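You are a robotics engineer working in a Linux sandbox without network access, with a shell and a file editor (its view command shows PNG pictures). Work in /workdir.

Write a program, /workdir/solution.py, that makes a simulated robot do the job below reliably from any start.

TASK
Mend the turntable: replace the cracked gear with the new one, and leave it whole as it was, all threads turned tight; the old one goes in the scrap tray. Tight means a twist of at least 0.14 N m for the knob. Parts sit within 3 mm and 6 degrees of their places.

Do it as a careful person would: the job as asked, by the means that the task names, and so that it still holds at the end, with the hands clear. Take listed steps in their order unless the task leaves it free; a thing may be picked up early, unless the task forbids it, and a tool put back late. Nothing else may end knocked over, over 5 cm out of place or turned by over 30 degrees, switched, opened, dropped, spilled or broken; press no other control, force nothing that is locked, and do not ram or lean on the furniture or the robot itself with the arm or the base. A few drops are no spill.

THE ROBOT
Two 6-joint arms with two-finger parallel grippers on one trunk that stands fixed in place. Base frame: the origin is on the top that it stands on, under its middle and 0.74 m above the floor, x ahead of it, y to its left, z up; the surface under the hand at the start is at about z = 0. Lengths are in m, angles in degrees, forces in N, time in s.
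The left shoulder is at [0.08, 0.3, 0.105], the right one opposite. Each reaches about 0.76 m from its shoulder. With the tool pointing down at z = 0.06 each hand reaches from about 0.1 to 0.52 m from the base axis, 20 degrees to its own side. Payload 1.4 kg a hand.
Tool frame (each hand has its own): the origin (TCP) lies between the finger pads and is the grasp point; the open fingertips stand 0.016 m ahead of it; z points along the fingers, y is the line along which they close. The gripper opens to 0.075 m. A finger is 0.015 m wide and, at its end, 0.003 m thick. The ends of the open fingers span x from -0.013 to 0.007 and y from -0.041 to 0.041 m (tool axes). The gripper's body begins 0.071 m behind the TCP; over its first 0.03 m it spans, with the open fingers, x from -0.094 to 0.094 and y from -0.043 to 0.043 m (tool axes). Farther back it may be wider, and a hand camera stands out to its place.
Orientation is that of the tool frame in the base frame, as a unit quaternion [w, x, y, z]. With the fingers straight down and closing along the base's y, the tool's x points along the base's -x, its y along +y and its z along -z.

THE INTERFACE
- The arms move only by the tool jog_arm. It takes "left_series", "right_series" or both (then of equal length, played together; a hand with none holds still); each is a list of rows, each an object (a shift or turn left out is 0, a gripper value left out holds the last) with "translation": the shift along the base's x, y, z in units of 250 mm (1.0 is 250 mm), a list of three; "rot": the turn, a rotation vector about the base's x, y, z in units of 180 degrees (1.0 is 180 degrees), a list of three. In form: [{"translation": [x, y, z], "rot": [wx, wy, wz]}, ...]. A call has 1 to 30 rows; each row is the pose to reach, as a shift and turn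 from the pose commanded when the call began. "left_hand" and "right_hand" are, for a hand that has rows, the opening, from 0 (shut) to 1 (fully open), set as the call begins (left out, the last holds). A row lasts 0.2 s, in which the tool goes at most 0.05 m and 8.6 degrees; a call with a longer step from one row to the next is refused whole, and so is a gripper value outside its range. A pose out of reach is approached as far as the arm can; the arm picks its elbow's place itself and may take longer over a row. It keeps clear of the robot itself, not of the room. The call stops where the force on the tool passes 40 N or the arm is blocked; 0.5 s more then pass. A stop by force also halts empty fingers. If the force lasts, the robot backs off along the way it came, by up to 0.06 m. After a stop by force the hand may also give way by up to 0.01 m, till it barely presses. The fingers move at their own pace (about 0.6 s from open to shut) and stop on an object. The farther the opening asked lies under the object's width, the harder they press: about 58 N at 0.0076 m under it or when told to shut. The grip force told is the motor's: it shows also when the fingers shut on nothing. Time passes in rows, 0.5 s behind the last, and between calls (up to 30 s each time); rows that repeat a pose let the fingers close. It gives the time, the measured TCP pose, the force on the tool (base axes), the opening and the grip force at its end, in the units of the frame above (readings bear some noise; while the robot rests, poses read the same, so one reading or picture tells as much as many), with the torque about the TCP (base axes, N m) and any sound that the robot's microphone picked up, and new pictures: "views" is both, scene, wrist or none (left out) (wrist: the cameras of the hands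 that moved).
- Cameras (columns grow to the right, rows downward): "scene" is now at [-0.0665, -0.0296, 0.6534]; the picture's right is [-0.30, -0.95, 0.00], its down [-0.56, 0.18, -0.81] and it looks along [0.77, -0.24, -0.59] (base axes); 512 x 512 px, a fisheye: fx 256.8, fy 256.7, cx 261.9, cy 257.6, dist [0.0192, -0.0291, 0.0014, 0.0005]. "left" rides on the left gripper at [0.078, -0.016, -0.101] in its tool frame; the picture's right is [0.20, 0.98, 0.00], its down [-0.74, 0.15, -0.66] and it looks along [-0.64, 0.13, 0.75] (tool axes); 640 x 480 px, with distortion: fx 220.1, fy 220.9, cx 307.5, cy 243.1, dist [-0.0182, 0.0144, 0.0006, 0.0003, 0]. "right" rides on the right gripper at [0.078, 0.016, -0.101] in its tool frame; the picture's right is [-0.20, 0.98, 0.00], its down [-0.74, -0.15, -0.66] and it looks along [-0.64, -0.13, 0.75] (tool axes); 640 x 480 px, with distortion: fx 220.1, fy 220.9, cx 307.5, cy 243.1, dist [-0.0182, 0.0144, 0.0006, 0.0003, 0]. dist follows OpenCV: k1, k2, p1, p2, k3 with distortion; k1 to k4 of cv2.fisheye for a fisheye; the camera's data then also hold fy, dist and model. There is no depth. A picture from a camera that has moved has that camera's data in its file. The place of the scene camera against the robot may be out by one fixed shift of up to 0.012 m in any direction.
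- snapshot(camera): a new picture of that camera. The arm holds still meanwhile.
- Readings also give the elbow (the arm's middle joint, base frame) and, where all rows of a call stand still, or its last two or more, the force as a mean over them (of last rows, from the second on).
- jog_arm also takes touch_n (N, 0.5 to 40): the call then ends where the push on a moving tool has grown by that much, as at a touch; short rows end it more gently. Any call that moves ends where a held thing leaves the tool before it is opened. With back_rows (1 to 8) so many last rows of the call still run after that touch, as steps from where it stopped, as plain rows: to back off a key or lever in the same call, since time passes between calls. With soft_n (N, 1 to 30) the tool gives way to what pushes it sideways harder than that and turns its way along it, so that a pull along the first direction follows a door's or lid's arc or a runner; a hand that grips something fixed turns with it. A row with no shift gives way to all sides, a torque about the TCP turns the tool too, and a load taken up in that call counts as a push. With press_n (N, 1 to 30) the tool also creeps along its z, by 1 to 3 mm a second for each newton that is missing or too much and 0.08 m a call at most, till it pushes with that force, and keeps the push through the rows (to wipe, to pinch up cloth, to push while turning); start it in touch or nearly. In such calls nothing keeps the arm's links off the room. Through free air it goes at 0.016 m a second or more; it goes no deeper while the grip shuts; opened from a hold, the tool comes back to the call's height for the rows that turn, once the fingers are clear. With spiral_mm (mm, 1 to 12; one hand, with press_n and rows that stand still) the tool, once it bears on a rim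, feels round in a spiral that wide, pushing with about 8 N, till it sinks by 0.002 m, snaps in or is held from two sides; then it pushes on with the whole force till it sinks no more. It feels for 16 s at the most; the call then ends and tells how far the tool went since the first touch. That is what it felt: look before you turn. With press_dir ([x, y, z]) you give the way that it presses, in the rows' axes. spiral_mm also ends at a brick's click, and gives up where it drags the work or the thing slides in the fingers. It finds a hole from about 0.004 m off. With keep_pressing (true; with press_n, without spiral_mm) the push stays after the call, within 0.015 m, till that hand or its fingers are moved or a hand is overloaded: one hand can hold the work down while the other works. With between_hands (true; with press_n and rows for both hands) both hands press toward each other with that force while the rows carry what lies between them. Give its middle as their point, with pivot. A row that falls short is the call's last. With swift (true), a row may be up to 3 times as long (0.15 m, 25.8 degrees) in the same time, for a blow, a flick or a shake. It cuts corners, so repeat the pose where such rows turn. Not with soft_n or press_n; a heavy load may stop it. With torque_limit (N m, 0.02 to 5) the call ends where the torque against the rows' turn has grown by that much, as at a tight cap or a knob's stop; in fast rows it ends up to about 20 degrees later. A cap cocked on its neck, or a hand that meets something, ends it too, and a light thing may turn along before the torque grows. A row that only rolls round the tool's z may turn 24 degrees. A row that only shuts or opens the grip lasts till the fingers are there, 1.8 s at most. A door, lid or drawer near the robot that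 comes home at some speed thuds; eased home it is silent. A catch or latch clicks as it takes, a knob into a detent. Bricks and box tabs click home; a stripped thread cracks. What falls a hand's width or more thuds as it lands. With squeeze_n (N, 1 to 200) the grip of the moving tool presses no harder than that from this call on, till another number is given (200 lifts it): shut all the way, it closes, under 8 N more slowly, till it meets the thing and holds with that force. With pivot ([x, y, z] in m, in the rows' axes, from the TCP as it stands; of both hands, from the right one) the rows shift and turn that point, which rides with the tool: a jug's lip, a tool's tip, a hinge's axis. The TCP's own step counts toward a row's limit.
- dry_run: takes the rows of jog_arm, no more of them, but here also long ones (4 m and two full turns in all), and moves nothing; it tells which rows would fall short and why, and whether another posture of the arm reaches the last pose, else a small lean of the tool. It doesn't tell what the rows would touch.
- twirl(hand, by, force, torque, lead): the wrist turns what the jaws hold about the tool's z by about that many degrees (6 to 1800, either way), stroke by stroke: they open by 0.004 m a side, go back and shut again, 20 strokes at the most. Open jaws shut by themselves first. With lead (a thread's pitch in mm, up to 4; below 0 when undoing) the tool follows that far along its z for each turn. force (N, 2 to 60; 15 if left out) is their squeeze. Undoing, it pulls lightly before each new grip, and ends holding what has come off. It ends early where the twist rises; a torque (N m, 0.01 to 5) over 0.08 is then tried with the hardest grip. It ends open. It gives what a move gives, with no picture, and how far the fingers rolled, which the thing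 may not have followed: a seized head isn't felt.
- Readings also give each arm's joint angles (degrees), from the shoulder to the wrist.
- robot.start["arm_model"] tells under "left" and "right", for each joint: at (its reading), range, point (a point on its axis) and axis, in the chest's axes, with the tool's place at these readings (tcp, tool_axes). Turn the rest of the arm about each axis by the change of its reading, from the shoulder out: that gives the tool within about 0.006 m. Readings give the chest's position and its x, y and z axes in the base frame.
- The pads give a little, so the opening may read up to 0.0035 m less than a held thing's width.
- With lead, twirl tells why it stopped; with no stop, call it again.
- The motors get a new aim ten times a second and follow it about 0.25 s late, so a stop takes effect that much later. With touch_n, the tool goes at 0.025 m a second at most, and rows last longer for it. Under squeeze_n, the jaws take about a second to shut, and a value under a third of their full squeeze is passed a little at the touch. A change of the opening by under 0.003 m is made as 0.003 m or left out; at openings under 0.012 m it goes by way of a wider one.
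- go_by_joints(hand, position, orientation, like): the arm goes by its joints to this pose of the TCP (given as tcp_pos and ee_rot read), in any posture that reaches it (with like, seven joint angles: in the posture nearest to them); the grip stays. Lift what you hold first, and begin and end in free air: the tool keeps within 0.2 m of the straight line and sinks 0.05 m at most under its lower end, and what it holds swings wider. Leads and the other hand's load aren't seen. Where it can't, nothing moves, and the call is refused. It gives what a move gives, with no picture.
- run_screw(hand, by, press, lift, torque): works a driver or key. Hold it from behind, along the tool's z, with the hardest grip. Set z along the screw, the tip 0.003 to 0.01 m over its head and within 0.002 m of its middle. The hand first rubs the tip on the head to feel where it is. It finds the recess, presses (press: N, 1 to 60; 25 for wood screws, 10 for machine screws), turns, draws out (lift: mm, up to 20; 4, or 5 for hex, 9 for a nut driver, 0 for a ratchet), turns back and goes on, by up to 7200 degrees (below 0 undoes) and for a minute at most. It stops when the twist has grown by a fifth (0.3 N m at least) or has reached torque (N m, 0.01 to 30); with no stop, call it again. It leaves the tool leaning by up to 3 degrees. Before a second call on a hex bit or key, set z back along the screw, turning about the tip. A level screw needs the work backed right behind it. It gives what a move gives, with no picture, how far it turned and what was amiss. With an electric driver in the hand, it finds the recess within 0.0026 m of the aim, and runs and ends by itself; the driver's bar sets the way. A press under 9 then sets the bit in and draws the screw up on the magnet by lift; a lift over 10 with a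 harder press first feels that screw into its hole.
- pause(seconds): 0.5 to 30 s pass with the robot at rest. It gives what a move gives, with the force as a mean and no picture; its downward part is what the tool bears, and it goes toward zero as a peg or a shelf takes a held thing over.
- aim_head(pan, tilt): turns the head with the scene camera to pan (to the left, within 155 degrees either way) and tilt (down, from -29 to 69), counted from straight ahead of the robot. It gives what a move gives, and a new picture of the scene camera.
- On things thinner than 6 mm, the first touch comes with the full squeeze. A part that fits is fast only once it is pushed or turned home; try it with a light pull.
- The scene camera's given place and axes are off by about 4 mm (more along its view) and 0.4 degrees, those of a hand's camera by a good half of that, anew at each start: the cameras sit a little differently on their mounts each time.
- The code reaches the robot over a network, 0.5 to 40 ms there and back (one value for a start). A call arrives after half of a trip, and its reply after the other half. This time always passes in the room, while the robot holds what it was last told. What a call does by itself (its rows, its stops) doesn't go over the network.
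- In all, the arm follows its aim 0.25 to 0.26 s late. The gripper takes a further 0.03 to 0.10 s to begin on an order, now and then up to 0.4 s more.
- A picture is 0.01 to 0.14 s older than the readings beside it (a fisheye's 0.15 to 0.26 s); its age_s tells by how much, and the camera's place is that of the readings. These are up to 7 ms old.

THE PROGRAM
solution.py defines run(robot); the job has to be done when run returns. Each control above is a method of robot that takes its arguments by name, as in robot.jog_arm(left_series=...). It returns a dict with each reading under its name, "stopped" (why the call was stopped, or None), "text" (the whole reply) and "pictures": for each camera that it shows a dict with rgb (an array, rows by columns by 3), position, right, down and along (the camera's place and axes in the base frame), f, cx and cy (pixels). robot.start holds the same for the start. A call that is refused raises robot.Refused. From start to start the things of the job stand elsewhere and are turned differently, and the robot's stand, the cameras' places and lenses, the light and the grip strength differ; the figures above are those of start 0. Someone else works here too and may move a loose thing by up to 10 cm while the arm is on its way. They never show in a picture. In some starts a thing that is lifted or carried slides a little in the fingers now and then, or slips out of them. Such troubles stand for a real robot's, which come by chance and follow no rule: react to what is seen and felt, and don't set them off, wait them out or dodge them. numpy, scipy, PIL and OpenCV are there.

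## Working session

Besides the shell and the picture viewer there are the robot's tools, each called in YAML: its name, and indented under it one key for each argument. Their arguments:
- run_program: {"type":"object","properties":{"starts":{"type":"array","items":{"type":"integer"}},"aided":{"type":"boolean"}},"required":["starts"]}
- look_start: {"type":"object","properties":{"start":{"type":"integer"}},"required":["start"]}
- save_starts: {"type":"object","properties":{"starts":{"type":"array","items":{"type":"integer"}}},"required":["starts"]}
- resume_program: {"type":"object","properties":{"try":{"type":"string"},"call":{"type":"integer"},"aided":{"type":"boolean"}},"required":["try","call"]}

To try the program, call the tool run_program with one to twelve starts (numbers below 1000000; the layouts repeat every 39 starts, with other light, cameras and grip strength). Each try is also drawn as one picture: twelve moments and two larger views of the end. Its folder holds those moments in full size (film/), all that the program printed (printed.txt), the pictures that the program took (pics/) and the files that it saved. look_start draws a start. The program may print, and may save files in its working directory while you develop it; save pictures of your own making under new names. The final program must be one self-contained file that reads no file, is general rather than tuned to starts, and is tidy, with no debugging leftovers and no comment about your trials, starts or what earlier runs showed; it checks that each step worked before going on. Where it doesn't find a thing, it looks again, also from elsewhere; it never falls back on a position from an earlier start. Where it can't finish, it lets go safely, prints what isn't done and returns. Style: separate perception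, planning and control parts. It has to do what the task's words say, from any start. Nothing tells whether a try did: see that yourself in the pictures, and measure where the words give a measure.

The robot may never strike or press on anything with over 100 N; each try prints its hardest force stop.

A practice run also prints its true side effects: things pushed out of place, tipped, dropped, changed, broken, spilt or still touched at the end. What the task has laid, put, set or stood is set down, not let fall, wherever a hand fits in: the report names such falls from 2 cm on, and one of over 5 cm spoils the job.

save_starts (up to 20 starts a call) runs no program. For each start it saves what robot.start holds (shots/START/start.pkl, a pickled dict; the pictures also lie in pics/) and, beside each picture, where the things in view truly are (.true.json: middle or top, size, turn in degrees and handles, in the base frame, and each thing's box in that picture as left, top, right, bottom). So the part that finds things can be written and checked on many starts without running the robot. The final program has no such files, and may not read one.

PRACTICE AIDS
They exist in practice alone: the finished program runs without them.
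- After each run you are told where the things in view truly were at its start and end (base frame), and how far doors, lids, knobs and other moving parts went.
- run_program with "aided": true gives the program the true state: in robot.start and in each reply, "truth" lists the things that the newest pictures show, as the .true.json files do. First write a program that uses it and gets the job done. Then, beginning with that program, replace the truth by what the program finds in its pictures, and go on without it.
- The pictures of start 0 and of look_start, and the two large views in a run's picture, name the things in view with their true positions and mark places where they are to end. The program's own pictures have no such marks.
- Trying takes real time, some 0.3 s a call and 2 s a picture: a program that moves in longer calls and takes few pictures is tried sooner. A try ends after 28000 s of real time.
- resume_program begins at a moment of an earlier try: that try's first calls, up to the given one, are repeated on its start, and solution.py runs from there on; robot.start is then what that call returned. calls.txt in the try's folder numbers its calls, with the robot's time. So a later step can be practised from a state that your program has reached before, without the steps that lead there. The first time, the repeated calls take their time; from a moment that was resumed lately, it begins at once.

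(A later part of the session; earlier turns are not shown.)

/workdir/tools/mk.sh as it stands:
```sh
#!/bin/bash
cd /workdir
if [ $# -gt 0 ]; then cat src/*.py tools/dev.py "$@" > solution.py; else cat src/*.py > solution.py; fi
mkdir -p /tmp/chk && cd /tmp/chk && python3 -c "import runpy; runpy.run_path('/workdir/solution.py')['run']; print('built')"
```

run_program:
  starts: [390,1156,1014,1072,1085,1146,1109,1068,1058,1094,1092,1048]
  aided: true

```text
start 390: the program ran to its end; ended at 390 s after 280 calls; force stops 0; side effects: none; picture: runs/076_start390/film.png
truly, at the start (base frame, m): new gear middle [0.26, -0.348, 0.01], turned -39.0 degrees; marker platter middle [0.277, -0.1, 0.077], turned -90.0 degrees; knob middle [0.277, -0.1, 0.098], turned -90.0 degrees; scrap tray top [0.406, -0.295, 0.004], turned -112.0 degrees; scrap tray middle [0.406, -0.295, 0.014], turned -112.0 degrees; rubber pad middle [0.367, -0.535, 0.012], turned -75.0 degrees; leaflet middle [0.517, 0.008, 0.133], turned -95.0 degrees; toothed rack middle [0.282, -0.576, 0.017], turned -85.0 degrees; pinion middle [0.217, -0.54, 0.009], turned 0.0 degrees; gripper finger middle [0.377, -0.615, 0.043], turned -100.0 degrees; servo middle [0.215, -0.62, 0.025], turned -78.0 degrees
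truly, at the end (base frame, m): idler wheel middle [0.277, -0.136, 0.047], turned -90.0 degrees; marker platter middle [0.277, -0.1, 0.077], turned -90.0 degrees; knob middle [0.277, -0.1, 0.098], turned 31.0 degrees; cracked gear middle [0.409, -0.294, 0.014], turned -146.0 degrees; scrap tray top [0.406, -0.295, 0.004], turned -112.0 degrees; scrap tray middle [0.406, -0.295, 0.014], turned -112.0 degrees; rubber pad middle [0.367, -0.535, 0.012], turned -75.0 degrees; pinion middle [0.217, -0.54, 0.009], turned 0.0 degrees; toothed rack middle [0.282, -0.576, 0.017], turned -85.0 degrees; leaflet middle [0.517, 0.008, 0.133], turned -95.0 degrees; gripper finger middle [0.377, -0.615, 0.043], turned -100.0 degrees; servo middle [0.215, -0.62, 0.025], turned -78.0 degrees
The turntable is mended.

start 1156: the program ran to its end; ended at 398 s after 283 calls; force stops 0; side effects: none; picture: runs/076_start1156/film.png
truly, at the start (base frame, m): new gear middle [0.356, -0.398, 0.01], turned 77.0 degrees; marker platter middle [0.267, -0.158, 0.077], turned -45.0 degrees; knob middle [0.267, -0.158, 0.098], turned -45.0 degrees; scrap tray top [0.478, -0.338, 0.004], turned -4.0 degrees; scrap tray middle [0.478, -0.338, 0.014], turned -4.0 degrees; leaflet middle [0.479, -0.021, 0.133], turned -47.0 degrees; pinion middle [0.535, -0.511, 0.009], turned 45.0 degrees; rubber pad middle [0.638, -0.402, 0.012], turned -30.0 degrees; toothed rack middle [0.606, -0.491, 0.017], turned -40.0 degrees; servo middle [0.591, -0.569, 0.025], turned -33.0 degrees
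truly, at the end (base frame, m): marker platter middle [0.266, -0.158, 0.077], turned -45.0 degrees; knob middle [0.267, -0.158, 0.098], turned 106.0 degrees; cracked gear middle [0.478, -0.341, 0.014], turned -85.0 degrees; scrap tray top [0.478, -0.338, 0.004], turned -4.0 degrees; scrap tray middle [0.478, -0.338, 0.014], turned -4.0 degrees; leaflet middle [0.479, -0.021, 0.133], turned -47.0 degrees; rubber pad middle [0.638, -0.402, 0.012], turned -30.0 degrees; servo middle [0.591, -0.569, 0.025], turned -33.0 degrees
The turntable is mended.

start 1014: the program ran to its end; ended at 424 s after 309 calls; force stops 0; side effects: none; picture: runs/076_start1014/film.png
truly, at the start (base frame, m): new gear middle [0.26, -0.348, 0.01], turned -39.0 degrees; marker platter middle [0.277, -0.1, 0.077], turned -90.0 degrees; knob middle [0.277, -0.1, 0.098], turned -90.0 degrees; scrap tray top [0.406, -0.295, 0.004], turned -112.0 degrees; scrap tray middle [0.406, -0.295, 0.014], turned -112.0 degrees; rubber pad middle [0.367, -0.535, 0.012], turned -75.0 degrees; leaflet middle [0.517, 0.008, 0.133], turned -95.0 degrees; toothed rack middle [0.282, -0.576, 0.017], turned -85.0 degrees; pinion middle [0.217, -0.54, 0.009], turned 0.0 degrees; gripper finger middle [0.377, -0.615, 0.043], turned -100.0 degrees; servo middle [0.215, -0.62, 0.025], turned -78.0 degrees
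truly, at the end (base frame, m): idler wheel middle [0.277, -0.136, 0.047], turned -90.0 degrees; marker platter middle [0.277, -0.1, 0.077], turned -90.0 degrees; knob middle [0.277, -0.1, 0.098], turned 61.0 degrees; cracked gear middle [0.407, -0.295, 0.014], turned -147.0 degrees; scrap tray top [0.406, -0.295, 0.004], turned -112.0 degrees; scrap tray middle [0.406, -0.295, 0.014], turned -112.0 degrees; rubber pad middle [0.367, -0.535, 0.012], turned -75.0 degrees; pinion middle [0.217, -0.54, 0.009], turned 0.0 degrees; toothed rack middle [0.282, -0.576, 0.017], turned -85.0 degrees; leaflet middle [0.517, 0.008, 0.133], turned -95.0 degrees; gripper finger middle [0.377, -0.615, 0.043], turned -100.0 degrees; servo middle [0.215, -0.62, 0.025], turned -78.0 degrees
Trouble at 'fit the platter': the platter slipped out of the fingers.
The turntable is mended.

start 1072: the program ran to its end; ended at 394 s after 286 calls; force stops 0; side effects: none; picture: runs/076_start1072/film.png
truly, at the start (base frame, m): new gear middle [0.215, -0.222, 0.01], turned -149.0 degrees; marker platter middle [0.277, -0.1, 0.077], turned -90.0 degrees; knob middle [0.277, -0.1, 0.098], turned -90.0 degrees; scrap tray top [0.369, -0.283, 0.004], turned -88.0 degrees; scrap tray middle [0.369, -0.283, 0.014], turned -88.0 degrees; rubber pad middle [0.367, -0.535, 0.012], turned -75.0 degrees; toothed rack middle [0.282, -0.576, 0.017], turned -85.0 degrees; leaflet middle [0.562, -0.015, 0.133], turned -97.0 degrees; pinion middle [0.217, -0.54, 0.009], turned 0.0 degrees; gripper finger middle [0.377, -0.615, 0.043], turned -100.0 degrees; servo middle [0.215, -0.62, 0.025], turned -78.0 degrees
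truly, at the end (base frame, m): idler wheel middle [0.277, -0.136, 0.047], turned -90.0 degrees; marker platter middle [0.277, -0.1, 0.077], turned -91.0 degrees; knob middle [0.277, -0.1, 0.098], turned 45.0 degrees; cracked gear middle [0.368, -0.285, 0.014], turned -128.0 degrees; scrap tray top [0.369, -0.283, 0.004], turned -88.0 degrees; scrap tray middle [0.369, -0.283, 0.014], turned -88.0 degrees; rubber pad middle [0.367, -0.535, 0.012], turned -75.0 degrees; pinion middle [0.217, -0.54, 0.009], turned 0.0 degrees; toothed rack middle [0.282, -0.576, 0.017], turned -85.0 degrees; gripper finger middle [0.377, -0.615, 0.043], turned -100.0 degrees; leaflet middle [0.562, -0.015, 0.133], turned -97.0 degrees; servo middle [0.215, -0.62, 0.025], turned -78.0 degrees
The turntable is mended.

start 1085: the program ran to its end; ended at 399 s after 309 calls; force stops 0; side effects: none; picture: runs/076_start1085/film.png
truly, at the start (base frame, m): new gear middle [0.141, 0.238, 0.01], turned 2.0 degrees; marker platter middle [0.277, 0.4, 0.077], turned -90.0 degrees; knob middle [0.277, 0.4, 0.098], turned -90.0 degrees; scrap tray top [0.329, 0.214, 0.004], turned -88.0 degrees; slotted cover middle [0.392, -0.28, 0.004], turned -88.0 degrees; leaflet middle [0.596, -0.28, 0.133], turned -90.0 degrees; gripper finger middle [0.377, -0.115, 0.043], turned -100.0 degrees; toothed rack middle [0.302, -0.484, 0.017], turned 95.0 degrees; servo middle [0.215, -0.12, 0.025], turned -78.0 degrees; rubber pad middle [0.367, -0.035, 0.012], turned -75.0 degrees; toothed rack middle [0.282, -0.076, 0.017], turned -85.0 degrees; leaflet middle [0.484, 0.512, 0.133], turned -90.0 degrees; pinion middle [0.217, -0.04, 0.009], turned 0.0 degrees; scrap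 tray middle [0.329, 0.214, 0.014], turned -88.0 degrees
truly, at the end (base frame, m): marker platter middle [0.277, 0.4, 0.077], turned -90.0 degrees; knob middle [0.277, 0.4, 0.098], turned 65.0 degrees; cracked gear middle [0.335, 0.211, 0.014], turned -165.0 degrees; scrap tray top [0.329, 0.214, 0.004], turned -88.0 degrees; slotted cover middle [0.392, -0.28, 0.004], turned -88.0 degrees; scrap tray middle [0.329, 0.214, 0.014], turned -88.0 degrees; leaflet middle [0.596, -0.28, 0.133], turned -90.0 degrees; gripper finger middle [0.377, -0.115, 0.043], turned -100.0 degrees; toothed rack middle [0.302, -0.484, 0.017], turned 95.0 degrees; leaflet middle [0.484, 0.512, 0.133], turned -90.0 degrees; servo middle [0.215, -0.12, 0.025], turned -78.0 degrees; rubber pad middle [0.367, -0.035, 0.012], turned -75.0 degrees; toothed rack middle [0.282, -0.076, 0.017], turned -85.0 degrees; pinion middle [0.217, -0.04, 0.009], turned 0.0 degrees
The turntable is mended.

start 1146: the program ran to its end; ended at 412 s after 286 calls; force stops 0; side effects: none; picture: runs/076_start1146/film.png
truly, at the start (base frame, m): new gear middle [0.155, -0.115, 0.01], turned 45.0 degrees; marker platter middle [0.277, -0.1, 0.077], turned -90.0 degrees; knob middle [0.277, -0.1, 0.098], turned -90.0 degrees; scrap tray top [0.29, -0.312, 0.004], turned -60.0 degrees; scrap tray middle [0.29, -0.312, 0.014], turned -60.0 degrees; rubber pad middle [0.367, -0.535, 0.012], turned -75.0 degrees; leaflet middle [0.556, -0.051, 0.133], turned -87.0 degrees; toothed rack middle [0.282, -0.576, 0.017], turned -85.0 degrees; pinion middle [0.217, -0.54, 0.009], turned 0.0 degrees; gripper finger middle [0.377, -0.615, 0.043], turned -100.0 degrees; servo middle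 [0.215, -0.62, 0.025], turned -78.0 degrees
truly, at the end (base frame, m): idler wheel middle [0.277, -0.136, 0.047], turned -90.0 degrees; marker platter middle [0.277, -0.1, 0.077], turned -90.0 degrees; knob middle [0.277, -0.1, 0.098], turned 42.0 degrees; cracked gear middle [0.291, -0.306, 0.014], turned -150.0 degrees; scrap tray top [0.29, -0.312, 0.004], turned -60.0 degrees; scrap tray middle [0.29, -0.312, 0.014], turned -60.0 degrees; rubber pad middle [0.367, -0.535, 0.012], turned -75.0 degrees; pinion middle [0.217, -0.54, 0.009], turned 0.0 degrees; toothed rack middle [0.282, -0.576, 0.017], turned -85.0 degrees; gripper finger middle [0.377, -0.615, 0.043], turned -100.0 degrees; servo middle [0.215, -0.62, 0.025], turned -78.0 degrees; leaflet middle [0.556, -0.051, 0.133], turned -87.0 degrees
The turntable is mended.

start 1109: the program ran to its end; ended at 410 s after 297 calls; force stops 0; side effects: none; picture: runs/076_start1109/film.png
truly, at the start (base frame, m): new gear middle [0.163, -0.2, 0.01], turned 88.0 degrees; marker platter middle [0.277, -0.15, 0.077], turned -90.0 degrees; knob middle [0.277, -0.15, 0.098], turned -90.0 degrees; scrap tray top [0.315, -0.393, 0.004], turned -127.0 degrees; scrap tray middle [0.315, -0.393, 0.014], turned -127.0 degrees; leaflet middle [0.547, -0.056, 0.133], turned -83.0 degrees; rubber pad middle [0.367, -0.585, 0.012], turned -75.0 degrees; toothed rack middle [0.282, -0.626, 0.017], turned -85.0 degrees; pinion middle [0.217, -0.59, 0.009], turned 0.0 degrees; gripper finger middle [0.377, -0.665, 0.043], turned -100.0 degrees; servo middle [0.215, -0.67, 0.025], turned -78.0 degrees
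truly, at the end (base frame, m): marker platter middle [0.277, -0.15, 0.077], turned -90.0 degrees; knob middle [0.277, -0.15, 0.098], turned 45.0 degrees; cracked gear middle [0.318, -0.394, 0.014], turned -157.0 degrees; scrap tray top [0.315, -0.393, 0.004], turned -127.0 degrees; scrap tray middle [0.315, -0.393, 0.014], turned -127.0 degrees; rubber pad middle [0.367, -0.585, 0.012], turned -75.0 degrees; pinion middle [0.217, -0.59, 0.009], turned 0.0 degrees; toothed rack middle [0.282, -0.626, 0.017], turned -85.0 degrees; leaflet middle [0.547, -0.056, 0.133], turned -83.0 degrees; gripper finger middle [0.377, -0.665, 0.043], turned -100.0 degrees; servo middle [0.215, -0.67, 0.025], turned -78.0 degrees
Trouble at 'fit the platter': the platter slipped out of the fingers.
The turntable is mended.

start 1068: the program ran to its end; ended at 436 s after 301 calls; force stops 0; side effects: none; picture: runs/076_start1068/film.png
truly, at the start (base frame, m): new gear middle [0.155, -0.115, 0.01], turned 45.0 degrees; marker platter middle [0.277, -0.1, 0.077], turned -90.0 degrees; knob middle [0.277, -0.1, 0.098], turned -90.0 degrees; scrap tray top [0.29, -0.312, 0.004], turned -60.0 degrees; scrap tray middle [0.29, -0.312, 0.014], turned -60.0 degrees; rubber pad middle [0.367, -0.535, 0.012], turned -75.0 degrees; leaflet middle [0.556, -0.051, 0.133], turned -87.0 degrees; toothed rack middle [0.282, -0.576, 0.017], turned -85.0 degrees; pinion middle [0.217, -0.54, 0.009], turned 0.0 degrees; gripper finger middle [0.377, -0.615, 0.043], turned -100.0 degrees; servo middle [0.215, -0.62, 0.025], turned -78.0 degrees
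truly, at the end (base frame, m): idler wheel middle [0.277, -0.136, 0.047], turned -90.0 degrees; marker platter middle [0.277, -0.1, 0.077], turned -90.0 degrees; knob middle [0.277, -0.1, 0.098], turned -130.0 degrees; cracked gear middle [0.298, -0.309, 0.014], turned -135.0 degrees; scrap tray top [0.29, -0.312, 0.004], turned -60.0 degrees; scrap tray middle [0.29, -0.312, 0.014], turned -60.0 degrees; rubber pad middle [0.367, -0.535, 0.012], turned -75.0 degrees; pinion middle [0.217, -0.54, 0.009], turned 0.0 degrees; toothed rack middle [0.282, -0.576, 0.017], turned -85.0 degrees; gripper finger middle [0.377, -0.615, 0.043], turned -100.0 degrees; servo middle [0.215, -0.62, 0.025], turned -78.0 degrees; leaflet middle [0.556, -0.051, 0.133], turned -87.0 degrees
The turntable is mended.

start 1058: the program ran to its end; ended at 408 s after 299 calls; force stops 0; side effects: none; picture: runs/076_start1058/film.png
truly, at the start (base frame, m): new gear middle [0.303, -0.28, 0.01], turned 138.0 degrees; marker platter middle [0.277, -0.1, 0.077], turned -90.0 degrees; knob middle [0.277, -0.1, 0.098], turned -90.0 degrees; scrap tray top [0.436, -0.301, 0.004], turned -67.0 degrees; scrap tray middle [0.436, -0.301, 0.014], turned -67.0 degrees; rubber pad middle [0.367, -0.535, 0.012], turned -75.0 degrees; leaflet middle [0.518, 0.003, 0.133], turned -91.0 degrees; toothed rack middle [0.282, -0.576, 0.017], turned -85.0 degrees; pinion middle [0.217, -0.54, 0.009], turned 0.0 degrees; gripper finger middle [0.377, -0.615, 0.043], turned -100.0 degrees; servo middle [0.215, -0.62, 0.025], turned -78.0 degrees
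truly, at the end (base frame, m): idler wheel middle [0.277, -0.136, 0.047], turned -90.0 degrees; marker platter middle [0.277, -0.1, 0.077], turned -90.0 degrees; knob middle [0.277, -0.1, 0.098], turned 59.0 degrees; cracked gear middle [0.439, -0.305, 0.014], turned -132.0 degrees; scrap tray top [0.436, -0.301, 0.004], turned -67.0 degrees; scrap tray middle [0.436, -0.301, 0.014], turned -67.0 degrees; rubber pad middle [0.367, -0.535, 0.012], turned -75.0 degrees; pinion middle [0.217, -0.54, 0.009], turned 0.0 degrees; toothed rack middle [0.282, -0.576, 0.017], turned -85.0 degrees; leaflet middle [0.518, 0.003, 0.133], turned -91.0 degrees; gripper finger middle [0.377, -0.615, 0.043], turned -100.0 degrees; servo middle [0.215, -0.62, 0.025], turned -78.0 degrees
Trouble at 'fit the platter': the platter slipped out of the fingers.
The turntable is mended.

start 1094: the program ran to its end; ended at 406 s after 286 calls; force stops 0; side effects: none; picture: runs/076_start1094/film.png
truly, at the start (base frame, m): new gear middle [0.225, -0.348, 0.01], turned 72.0 degrees; marker platter middle [0.267, -0.158, 0.077], turned -45.0 degrees; knob middle [0.267, -0.158, 0.098], turned -45.0 degrees; scrap tray top [0.422, -0.306, 0.004], turned -62.0 degrees; scrap tray middle [0.422, -0.306, 0.014], turned -62.0 degrees; leaflet middle [0.485, -0.057, 0.133], turned -47.0 degrees; pinion middle [0.535, -0.511, 0.009], turned 45.0 degrees; rubber pad middle [0.638, -0.402, 0.012], turned -30.0 degrees; servo middle [0.591, -0.569, 0.025], turned -33.0 degrees; gripper finger middle [0.701, -0.451, 0.043], turned -55.0 degrees
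truly, at the end (base frame, m): marker platter middle [0.266, -0.158, 0.077], turned -45.0 degrees; knob middle [0.267, -0.158, 0.098], turned 90.0 degrees; cracked gear middle [0.423, -0.309, 0.014], turned -96.0 degrees; scrap tray top [0.422, -0.306, 0.004], turned -62.0 degrees; scrap tray middle [0.422, -0.306, 0.014], turned -62.0 degrees; leaflet middle [0.485, -0.057, 0.133], turned -47.0 degrees; rubber pad middle [0.638, -0.402, 0.012], turned -30.0 degrees; servo middle [0.591, -0.569, 0.025], turned -33.0 degrees
The turntable is mended.

start 1092: the program ran to its end; ended at 418 s after 297 calls; force stops 0; side effects: none; picture: runs/076_start1092/film.png
truly, at the start (base frame, m): new gear middle [0.26, -0.348, 0.01], turned -39.0 degrees; marker platter middle [0.277, -0.1, 0.077], turned -90.0 degrees; knob middle [0.277, -0.1, 0.098], turned -90.0 degrees; scrap tray top [0.406, -0.295, 0.004], turned -112.0 degrees; scrap tray middle [0.406, -0.295, 0.014], turned -112.0 degrees; rubber pad middle [0.367, -0.535, 0.012], turned -75.0 degrees; leaflet middle [0.517, 0.008, 0.133], turned -95.0 degrees; toothed rack middle [0.282, -0.576, 0.017], turned -85.0 degrees; pinion middle [0.217, -0.54, 0.009], turned 0.0 degrees; gripper finger middle [0.377, -0.615, 0.043], turned -100.0 degrees; servo middle [0.215, -0.62, 0.025], turned -78.0 degrees
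truly, at the end (base frame, m): idler wheel middle [0.277, -0.136, 0.047], turned -90.0 degrees; marker platter middle [0.277, -0.1, 0.077], turned -90.0 degrees; knob middle [0.277, -0.1, 0.098], turned 36.0 degrees; cracked gear middle [0.406, -0.295, 0.014], turned -146.0 degrees; scrap tray top [0.406, -0.295, 0.004], turned -112.0 degrees; scrap tray middle [0.406, -0.295, 0.014], turned -112.0 degrees; rubber pad middle [0.367, -0.535, 0.012], turned -75.0 degrees; pinion middle [0.217, -0.54, 0.009], turned 0.0 degrees; toothed rack middle [0.282, -0.576, 0.017], turned -85.0 degrees; leaflet middle [0.517, 0.008, 0.133], turned -95.0 degrees; gripper finger middle [0.377, -0.615, 0.043], turned -100.0 degrees; servo middle [0.215, -0.62, 0.025], turned -78.0 degrees
The turntable is mended.

start 1048: the program ran to its end; ended at 391 s after 288 calls; force stops 0; side effects: none; picture: runs/076_start1048/film.png
truly, at the start (base frame, m): new gear middle [0.371, -0.388, 0.01], turned -127.0 degrees; marker platter middle [0.267, -0.158, 0.077], turned -45.0 degrees; knob middle [0.267, -0.158, 0.098], turned -45.0 degrees; scrap tray top [0.475, -0.267, 0.004], turned -42.0 degrees; scrap tray middle [0.475, -0.267, 0.014], turned -42.0 degrees; pinion middle [0.535, -0.511, 0.009], turned 45.0 degrees; rubber pad middle [0.638, -0.402, 0.012], turned -30.0 degrees; leaflet middle [0.501, 0.031, 0.133], turned -55.0 degrees; gripper finger middle [0.701, -0.451, 0.043], turned -55.0 degrees
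truly, at the end (base frame, m): marker platter middle [0.267, -0.158, 0.077], turned -45.0 degrees; knob middle [0.267, -0.158, 0.098], turned 109.0 degrees; cracked gear middle [0.473, -0.263, 0.014], turned -75.0 degrees; scrap tray top [0.475, -0.267, 0.004], turned -42.0 degrees; scrap tray middle [0.475, -0.267, 0.014], turned -42.0 degrees; leaflet middle [0.501, 0.031, 0.133], turned -55.0 degrees; rubber pad middle [0.638, -0.402, 0.012], turned -30.0 degrees; servo middle [0.591, -0.569, 0.025], turned -33.0 degrees
The turntable is mended.
```

```bash
cd /workdir && awk '/>> STEP screw the knob/{c++} c>=1' runs/076_start1068/dev.txt | grep -v dry_run | cut -c1-125 | grep "torque_limit\|series=2 \|grip knob\|touch" | sed -e 's/series=//' | tail -32 | cut -c1-135; for s in 1014 1109 1058; do echo == $s; grep -B5 -A7 "SETBACK" runs/076_start$s/dev.txt | grep -v dry_run | cut -c1-135 | grep -v "STEP\|CHECK"| head -9; done
```

```text
  #213 282.5s 7 touch_n=25 [368.3 -228.2 62.8 | 14.5 -1.6 -0.2] F [0.0, 0.1, -3.2] Mz 0.06 w 28.2 51.5
> grip knob True [-0.0 -0.1 23.5 | 0.7 0.3 -0.4] at [362.5 -228.2 39.6 | 12.1 -0.2 0.3] ([0.37, -0.229, 0.048], -92.0, 2)
> grip knob True [0.6 -0.7 23.5 | 0.7 0.3 -0.4] at [275.3 -98.3 112.2 | 131.5 -0.1 -0.4] ([0.278, -0.099, 0.121], 28.0, 1)
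  #222 293.3s 4 touch_n=8 [276.3 -93.2 121.0 | 136.1 0.2 -1.7] F [-3.2, -4.0, -3.1] Mz 0.01 w 28.2 52.3 stopped in row
  #224 296.9s 2 [276.0 -94.3 124.0 | -44.6 -0.6 0.9] F [0.5, 1.2, -2.6] Mz 0.04 w 28.2 51.8
  #225 297.9s 2 [277.0 -93.4 126.0 | -44.6 -0.7 1.1] F [0.1, 0.3, -3.8] Mz 0.02 w 28.2 52.0
  #229 304.5s 4 touch_n=8 [276.6 -94.3 121.2 | 135.8 -0.2 -1.9] F [-4.3, -3.6, -3.1] Mz 0.03 w 28.2 51.5 stopped in ro
  #231 308.2s 2 [276.3 -94.4 124.2 | -44.2 -0.5 1.1] F [-3.9, -3.4, -2.2] Mz 0.07 w 28.2 51.6
  #235 314.7s 4 touch_n=8 [278.5 -91.0 121.4 | 136.3 -0.1 -1.6] F [-3.2, -3.8, -2.7] Mz -0.03 w 28.2 52.2 stopped in r
  #237 318.4s 2 [276.2 -95.0 119.6 | -43.3 -1.4 -0.4] F [-7.2, -5.0, -15.1] Mz 0.1 w 28.2 52.0
  #238 319.3s 2 [276.2 -95.0 119.1 | -43.5 -1.4 -0.5] F [3.3, 2.5, 3.3] Mz 0.08 w 28.2 51.6
  #242 327.5s 10 swift=True torque_limit=0.3 [276.1 -95.3 116.0 | -42.4 -1.3 0.5] F [-1.1, -2.3, -0.9] Mz 0.08 w 28.2 
  #246 334.4s 10 swift=True torque_limit=0.3 [275.9 -95.1 116.1 | -41.7 -1.0 0.3] F [2.7, -1.1, -0.4] Mz 0.11 w 28.2 5
  #250 341.3s 10 swift=True torque_limit=0.3 [275.6 -94.6 115.9 | -41.7 -1.1 0.0] F [2.7, 0.3, -0.2] Mz 0.1 w 28.2 51.
  #254 348.4s 10 swift=True torque_limit=0.3 [275.9 -95.1 115.4 | -41.5 -0.8 0.1] F [0.5, -0.7, 0.6] Mz 0.1 w 28.2 52.
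  #258 355.3s 10 swift=True torque_limit=0.3 [275.8 -95.0 114.4 | -41.2 -0.7 0.4] F [1.8, 0.1, 0.1] Mz 0.1 w 28.2 51.5
  #262 362.2s 10 swift=True torque_limit=0.3 [276.1 -95.4 114.0 | -41.5 -1.1 0.6] F [1.9, -0.1, 0.3] Mz 0.09 w 28.2 52
  #266 369.1s 10 swift=True torque_limit=0.3 [276.2 -95.5 114.2 | -41.4 -0.7 0.4] F [1.6, -1.5, 2.0] Mz 0.11 w 28.2 52
  #270 376.0s 10 swift=True torque_limit=0.3 [275.7 -94.7 113.5 | -41.3 -0.7 0.0] F [2.6, -0.1, 0.3] Mz 0.09 w 28.2 51
  #274 386.1s 24 swift=False torque_limit=0.2 [275.9 -95.3 112.8 | -42.3 -0.9 0.5] F [4.1, 1.7, 3.9] Mz 0.09 w 28.2 51
  #278 396.3s 24 swift=False torque_limit=0.2 [276.2 -95.5 111.9 | -41.8 -0.9 -0.0] F [3.0, 0.8, 0.1] Mz 0.09 w 28.2 5
  #282 406.4s 24 swift=False torque_limit=0.2 [276.1 -95.2 111.4 | -41.3 -0.5 -0.2] F [2.8, -0.2, 0.2] Mz 0.07 w 28.2 
  #286 417.0s 24 swift=False torque_limit=0.2 [275.6 -94.9 111.6 | -41.4 -0.9 0.3] F [3.0, -0.3, 2.8] Mz 0.14 w 28.2 5
  #290 423.9s 24 swift=False torque_limit=0.2 [277.0 -93.9 111.1 | 118.5 -0.2 -0.7] F [1.8, 4.8, 3.2] Mz -0.3 w 28.2 5
  #291 424.8s 2 [277.0 -93.8 110.9 | 118.4 -0.1 -0.6] F [-3.4, -4.9, -0.4] Mz -0.02 w 28.2 52.3
  #292 425.7s 2 [277.3 -93.9 111.0 | 118.0 0.0 -0.4] F [-5.1, -6.8, 0.6] Mz 0.25 w 28.2 52.1
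  #293 426.6s 2 [277.4 -94.1 110.9 | 116.9 0.1 -0.5] F [-2.9, -3.7, 0.2] Mz 0.31 w 28.2 52.4
  #294 427.5s 2 [278.2 -94.8 110.9 | 115.0 0.1 -0.5] F [-0.8, -0.2, -1.3] Mz 0.34 w 28.2 51.6
  #295 428.5s 2 [278.3 -94.7 110.9 | 113.6 0.1 -0.5] F [-2.6, -5.6, 0.1] Mz 0.44 w 28.2 51.6
  #299 432.1s 2 [278.9 -92.2 160.0 | 114.0 -0.2 -1.1] F [-1.3, -3.2, -2.7] Mz 0.05 w 45.2 0.1
== 1014
  #191 244.5s series=3 [343.4 -436.2 41.4 | -21.1 0.9 2.9] F [1.4, 0.6, 2.2] Mz 0.06 w 55.6 0.0
> measure platter True [346.4 -441.9 -0.2 | -68.9 -0.8 -1.0] ([0.349, -0.437, 0.011], -158.0, 0)
  #193 246.3s series=6 [347.0 -438.7 25.0 | -21.2 0.7 2.1] F [-1.2, -0.2, 2.6] Mz 0.07 w 55.6 0.0
  #194 247.7s series=1 hand=0.0 [346.7 -438.4 24.6 | -21.4 0.5 2.1] F [6.0, -4.0, 4.3] Mz 0.07 w 39.0 57.6
  #195 250.2s series=7 touch_n=25 [347.5 -440.1 51.6 | -21.7 0.1 2.0] F [2.4, -1.3, 0.1] Mz -0.01 w 0.0 44.3 stopped in row 4: the held
>> SETBACK 195 the platter slipped out of the fingers
  #196 251.3s series=1 hand=0.6 [347.6 -440.0 51.5 | -21.6 0.1 2.0] F [0.5, -0.6, -0.6] Mz 0.01 w 44.7 0.0
  #197 252.3s series=2 [348.1 -440.7 59.0 | -21.7 0.1 2.0] F [-1.4, 0.5, -2.5] Mz -0.04 w 44.7 0.1
  #198 253.3s series=1 hand=0.747 [348.0 -440.4 59.2 | -21.7 0.1 2.0] F [1.8, -0.6, -1.2] Mz 0.01 w 55.9 0.0
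== 1109
  #187 241.5s series=3 [212.2 28.3 44.7 | 49.9 4.6 0.1] F [-0.3, 0.7, 2.5] Mz 0.01 w 56.2 0.1
> measure platter True [224.1 44.0 3.8 | 16.7 -0.1 0.8] ([0.207, 0.043, 0.011], -73.0, 0)
  #189 243.4s series=6 [215.0 31.4 27.2 | 49.9 4.1 0.1] F [-0.6, -0.8, 1.9] Mz 0.02 w 56.2 0.2
  #190 244.3s series=1 hand=0.0 [214.9 31.2 26.5 | 49.7 4.2 0.0] F [-3.8, -6.7, 1.5] Mz 0.04 w 39.0 59.0
  #191 246.4s series=7 touch_n=25 [216.6 34.0 59.5 | 49.6 3.9 -0.2] F [0.2, 0.0, -2.0] Mz 0.04 w 0.0 42.8 stopped in row 6: the held th
>> SETBACK 191 the platter slipped out of the fingers
  #192 247.6s series=1 hand=0.6 [216.5 34.1 59.9 | 49.7 3.9 -0.1] F [-3.4, -5.3, -1.2] Mz -0.03 w 44.9 0.2
  #193 248.6s series=2 [216.8 35.2 68.0 | 49.7 3.8 -0.1] F [-1.4, -2.2, -3.0] Mz 0.02 w 44.9 0.0
  #194 249.5s series=1 hand=0.747 [217.5 35.0 68.9 | 49.6 3.6 0.0] F [1.6, 4.2, 0.8] Mz -0.02 w 55.8 0.0
== 1058
  #193 249.2s series=1 hand=0.0 [228.8 -409.8 23.8 | -32.4 0.8 -0.5] F [-3.3, 1.8, 2.9] Mz -0.01 w 38.4 60.0
  #194 251.9s series=7 touch_n=25 [230.4 -411.6 68.0 | -32.6 0.7 -0.4] F [0.1, -0.1, -4.3] Mz -0.03 w 38.1 58.0
> grip platter True [0.0 -0.9 24.3 | 49.1 -0.6 0.5] at [231.4 -411.2 43.0 | -81.7 -0.5 -0.4] ([0.232, -0.412, 0.054], -172.0, 0)
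  #197 254.2s series=20 [289.6 -334.8 68.8 | -6.8 0.4 -0.3] F [0.7, -0.8, 0.2] Mz -0.04 w 0.0 40.4 stopped in row 6: the held thing lef
>> SETBACK 197 the platter slipped out of the fingers
  #198 255.1s series=1 hand=0.6 [289.6 -334.7 68.8 | -6.7 0.4 -0.3] F [-1.0, -0.4, -0.8] Mz 0.04 w 44.5 0.0
  #199 256.1s series=2 [290.0 -334.8 77.3 | -6.7 0.4 -0.3] F [1.0, -1.2, -3.5] Mz 0.04 w 44.5 0.0
  #200 257.0s series=1 hand=0.747 [289.7 -334.4 77.6 | -6.7 0.6 -0.3] F [2.4, -0.6, -0.7] Mz 0.03 w 55.8 0.0
  #202 258.1s series=2 [289.4 -335.1 93.7 | -7.6 0.7 -0.3] F [0.8, 0.4, -2.9] Mz 0.06 w 55.8 0.0
```

```bash
cd /workdir && cp -r src bak/src11 && python3 tools/lint.py && tools/mk.sh && cp solution.py bak/final_d.py && wc -l solution.py && grep -n "truth\|open(\|pickle\|/workdir" solution.py; sed -n 1,48p solution.py
```

```text
undefined set() set()
unused [] []
long [] lines 1662
built
1662 solution.py
"""Replace the cracked gear of the marker turntable.

Lengths are in metres and angles in degrees. A part's frame lies in the middle of its underside, z up.
"""
from contextlib import suppress
from dataclasses import dataclass
from functools import cached_property, lru_cache
from itertools import chain, product

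import cv2
import numpy as np
from scipy import ndimage
from scipy.optimize import least_squares
from scipy.spatial.transform import Rotation


@dataclass(frozen=True)
class Kind:
    """The measures of a round part."""
    radius: float
    height: float
    face: float       # height of the plane by which the cameras find it
    held: float       # height of the tool's origin when it is gripped
    width: float      # between the fingers
    seat: float       # height of its underside on the turntable


KNOB = Kind(radius=0.015, height=0.021, face=0.0155, held=0.023, width=0.029, seat=0.088)
PLATTER = Kind(radius=0.072, height=0.021, face=0.0055, held=0.025, width=0.040, seat=0.066)
GEAR = Kind(radius=0.028, height=0.020, face=0.010, held=0.028, width=0.022, seat=0.046)

TEETH = 26
TOOTH_PITCH = 360 / TEETH
MARKER_RING, MARKER_SIDE = 0.0484, 0.0237
MARKER_CODES = (
    "01110 10010 10010 11101 10010", "10010 10010 00001 00001 10010",
    "11101 10010 10010 10010 11101", "00001 10010 00001 11101 11101",
    "01110 11101 10010 01110 00001", "10010 11101 00001 10010 00001",
    "11101 11101 10010 00001 00001", "00001 01110 00001 01110 10010")
SPINDLE_TOP, GEAR_TRAIN_TOP = 0.096, 0.056
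THREAD_PITCH = 0.001
HOUSING = (0.070, 0.085, 0.036)    # half its length, half its width, its height
FLANGES = (0.035, 0.105, 0.005)
TRAY = (0.055, 0.050, 0.028)
TRAY_FLOOR = 0.004
FINGERTIP = 0.016
PLAY = 0.016    # how much wider than a part the fingers open
SQUARE_GRIP = 170    # the least angle between the z axes of the tool and of a part that sits square in the fingers
```

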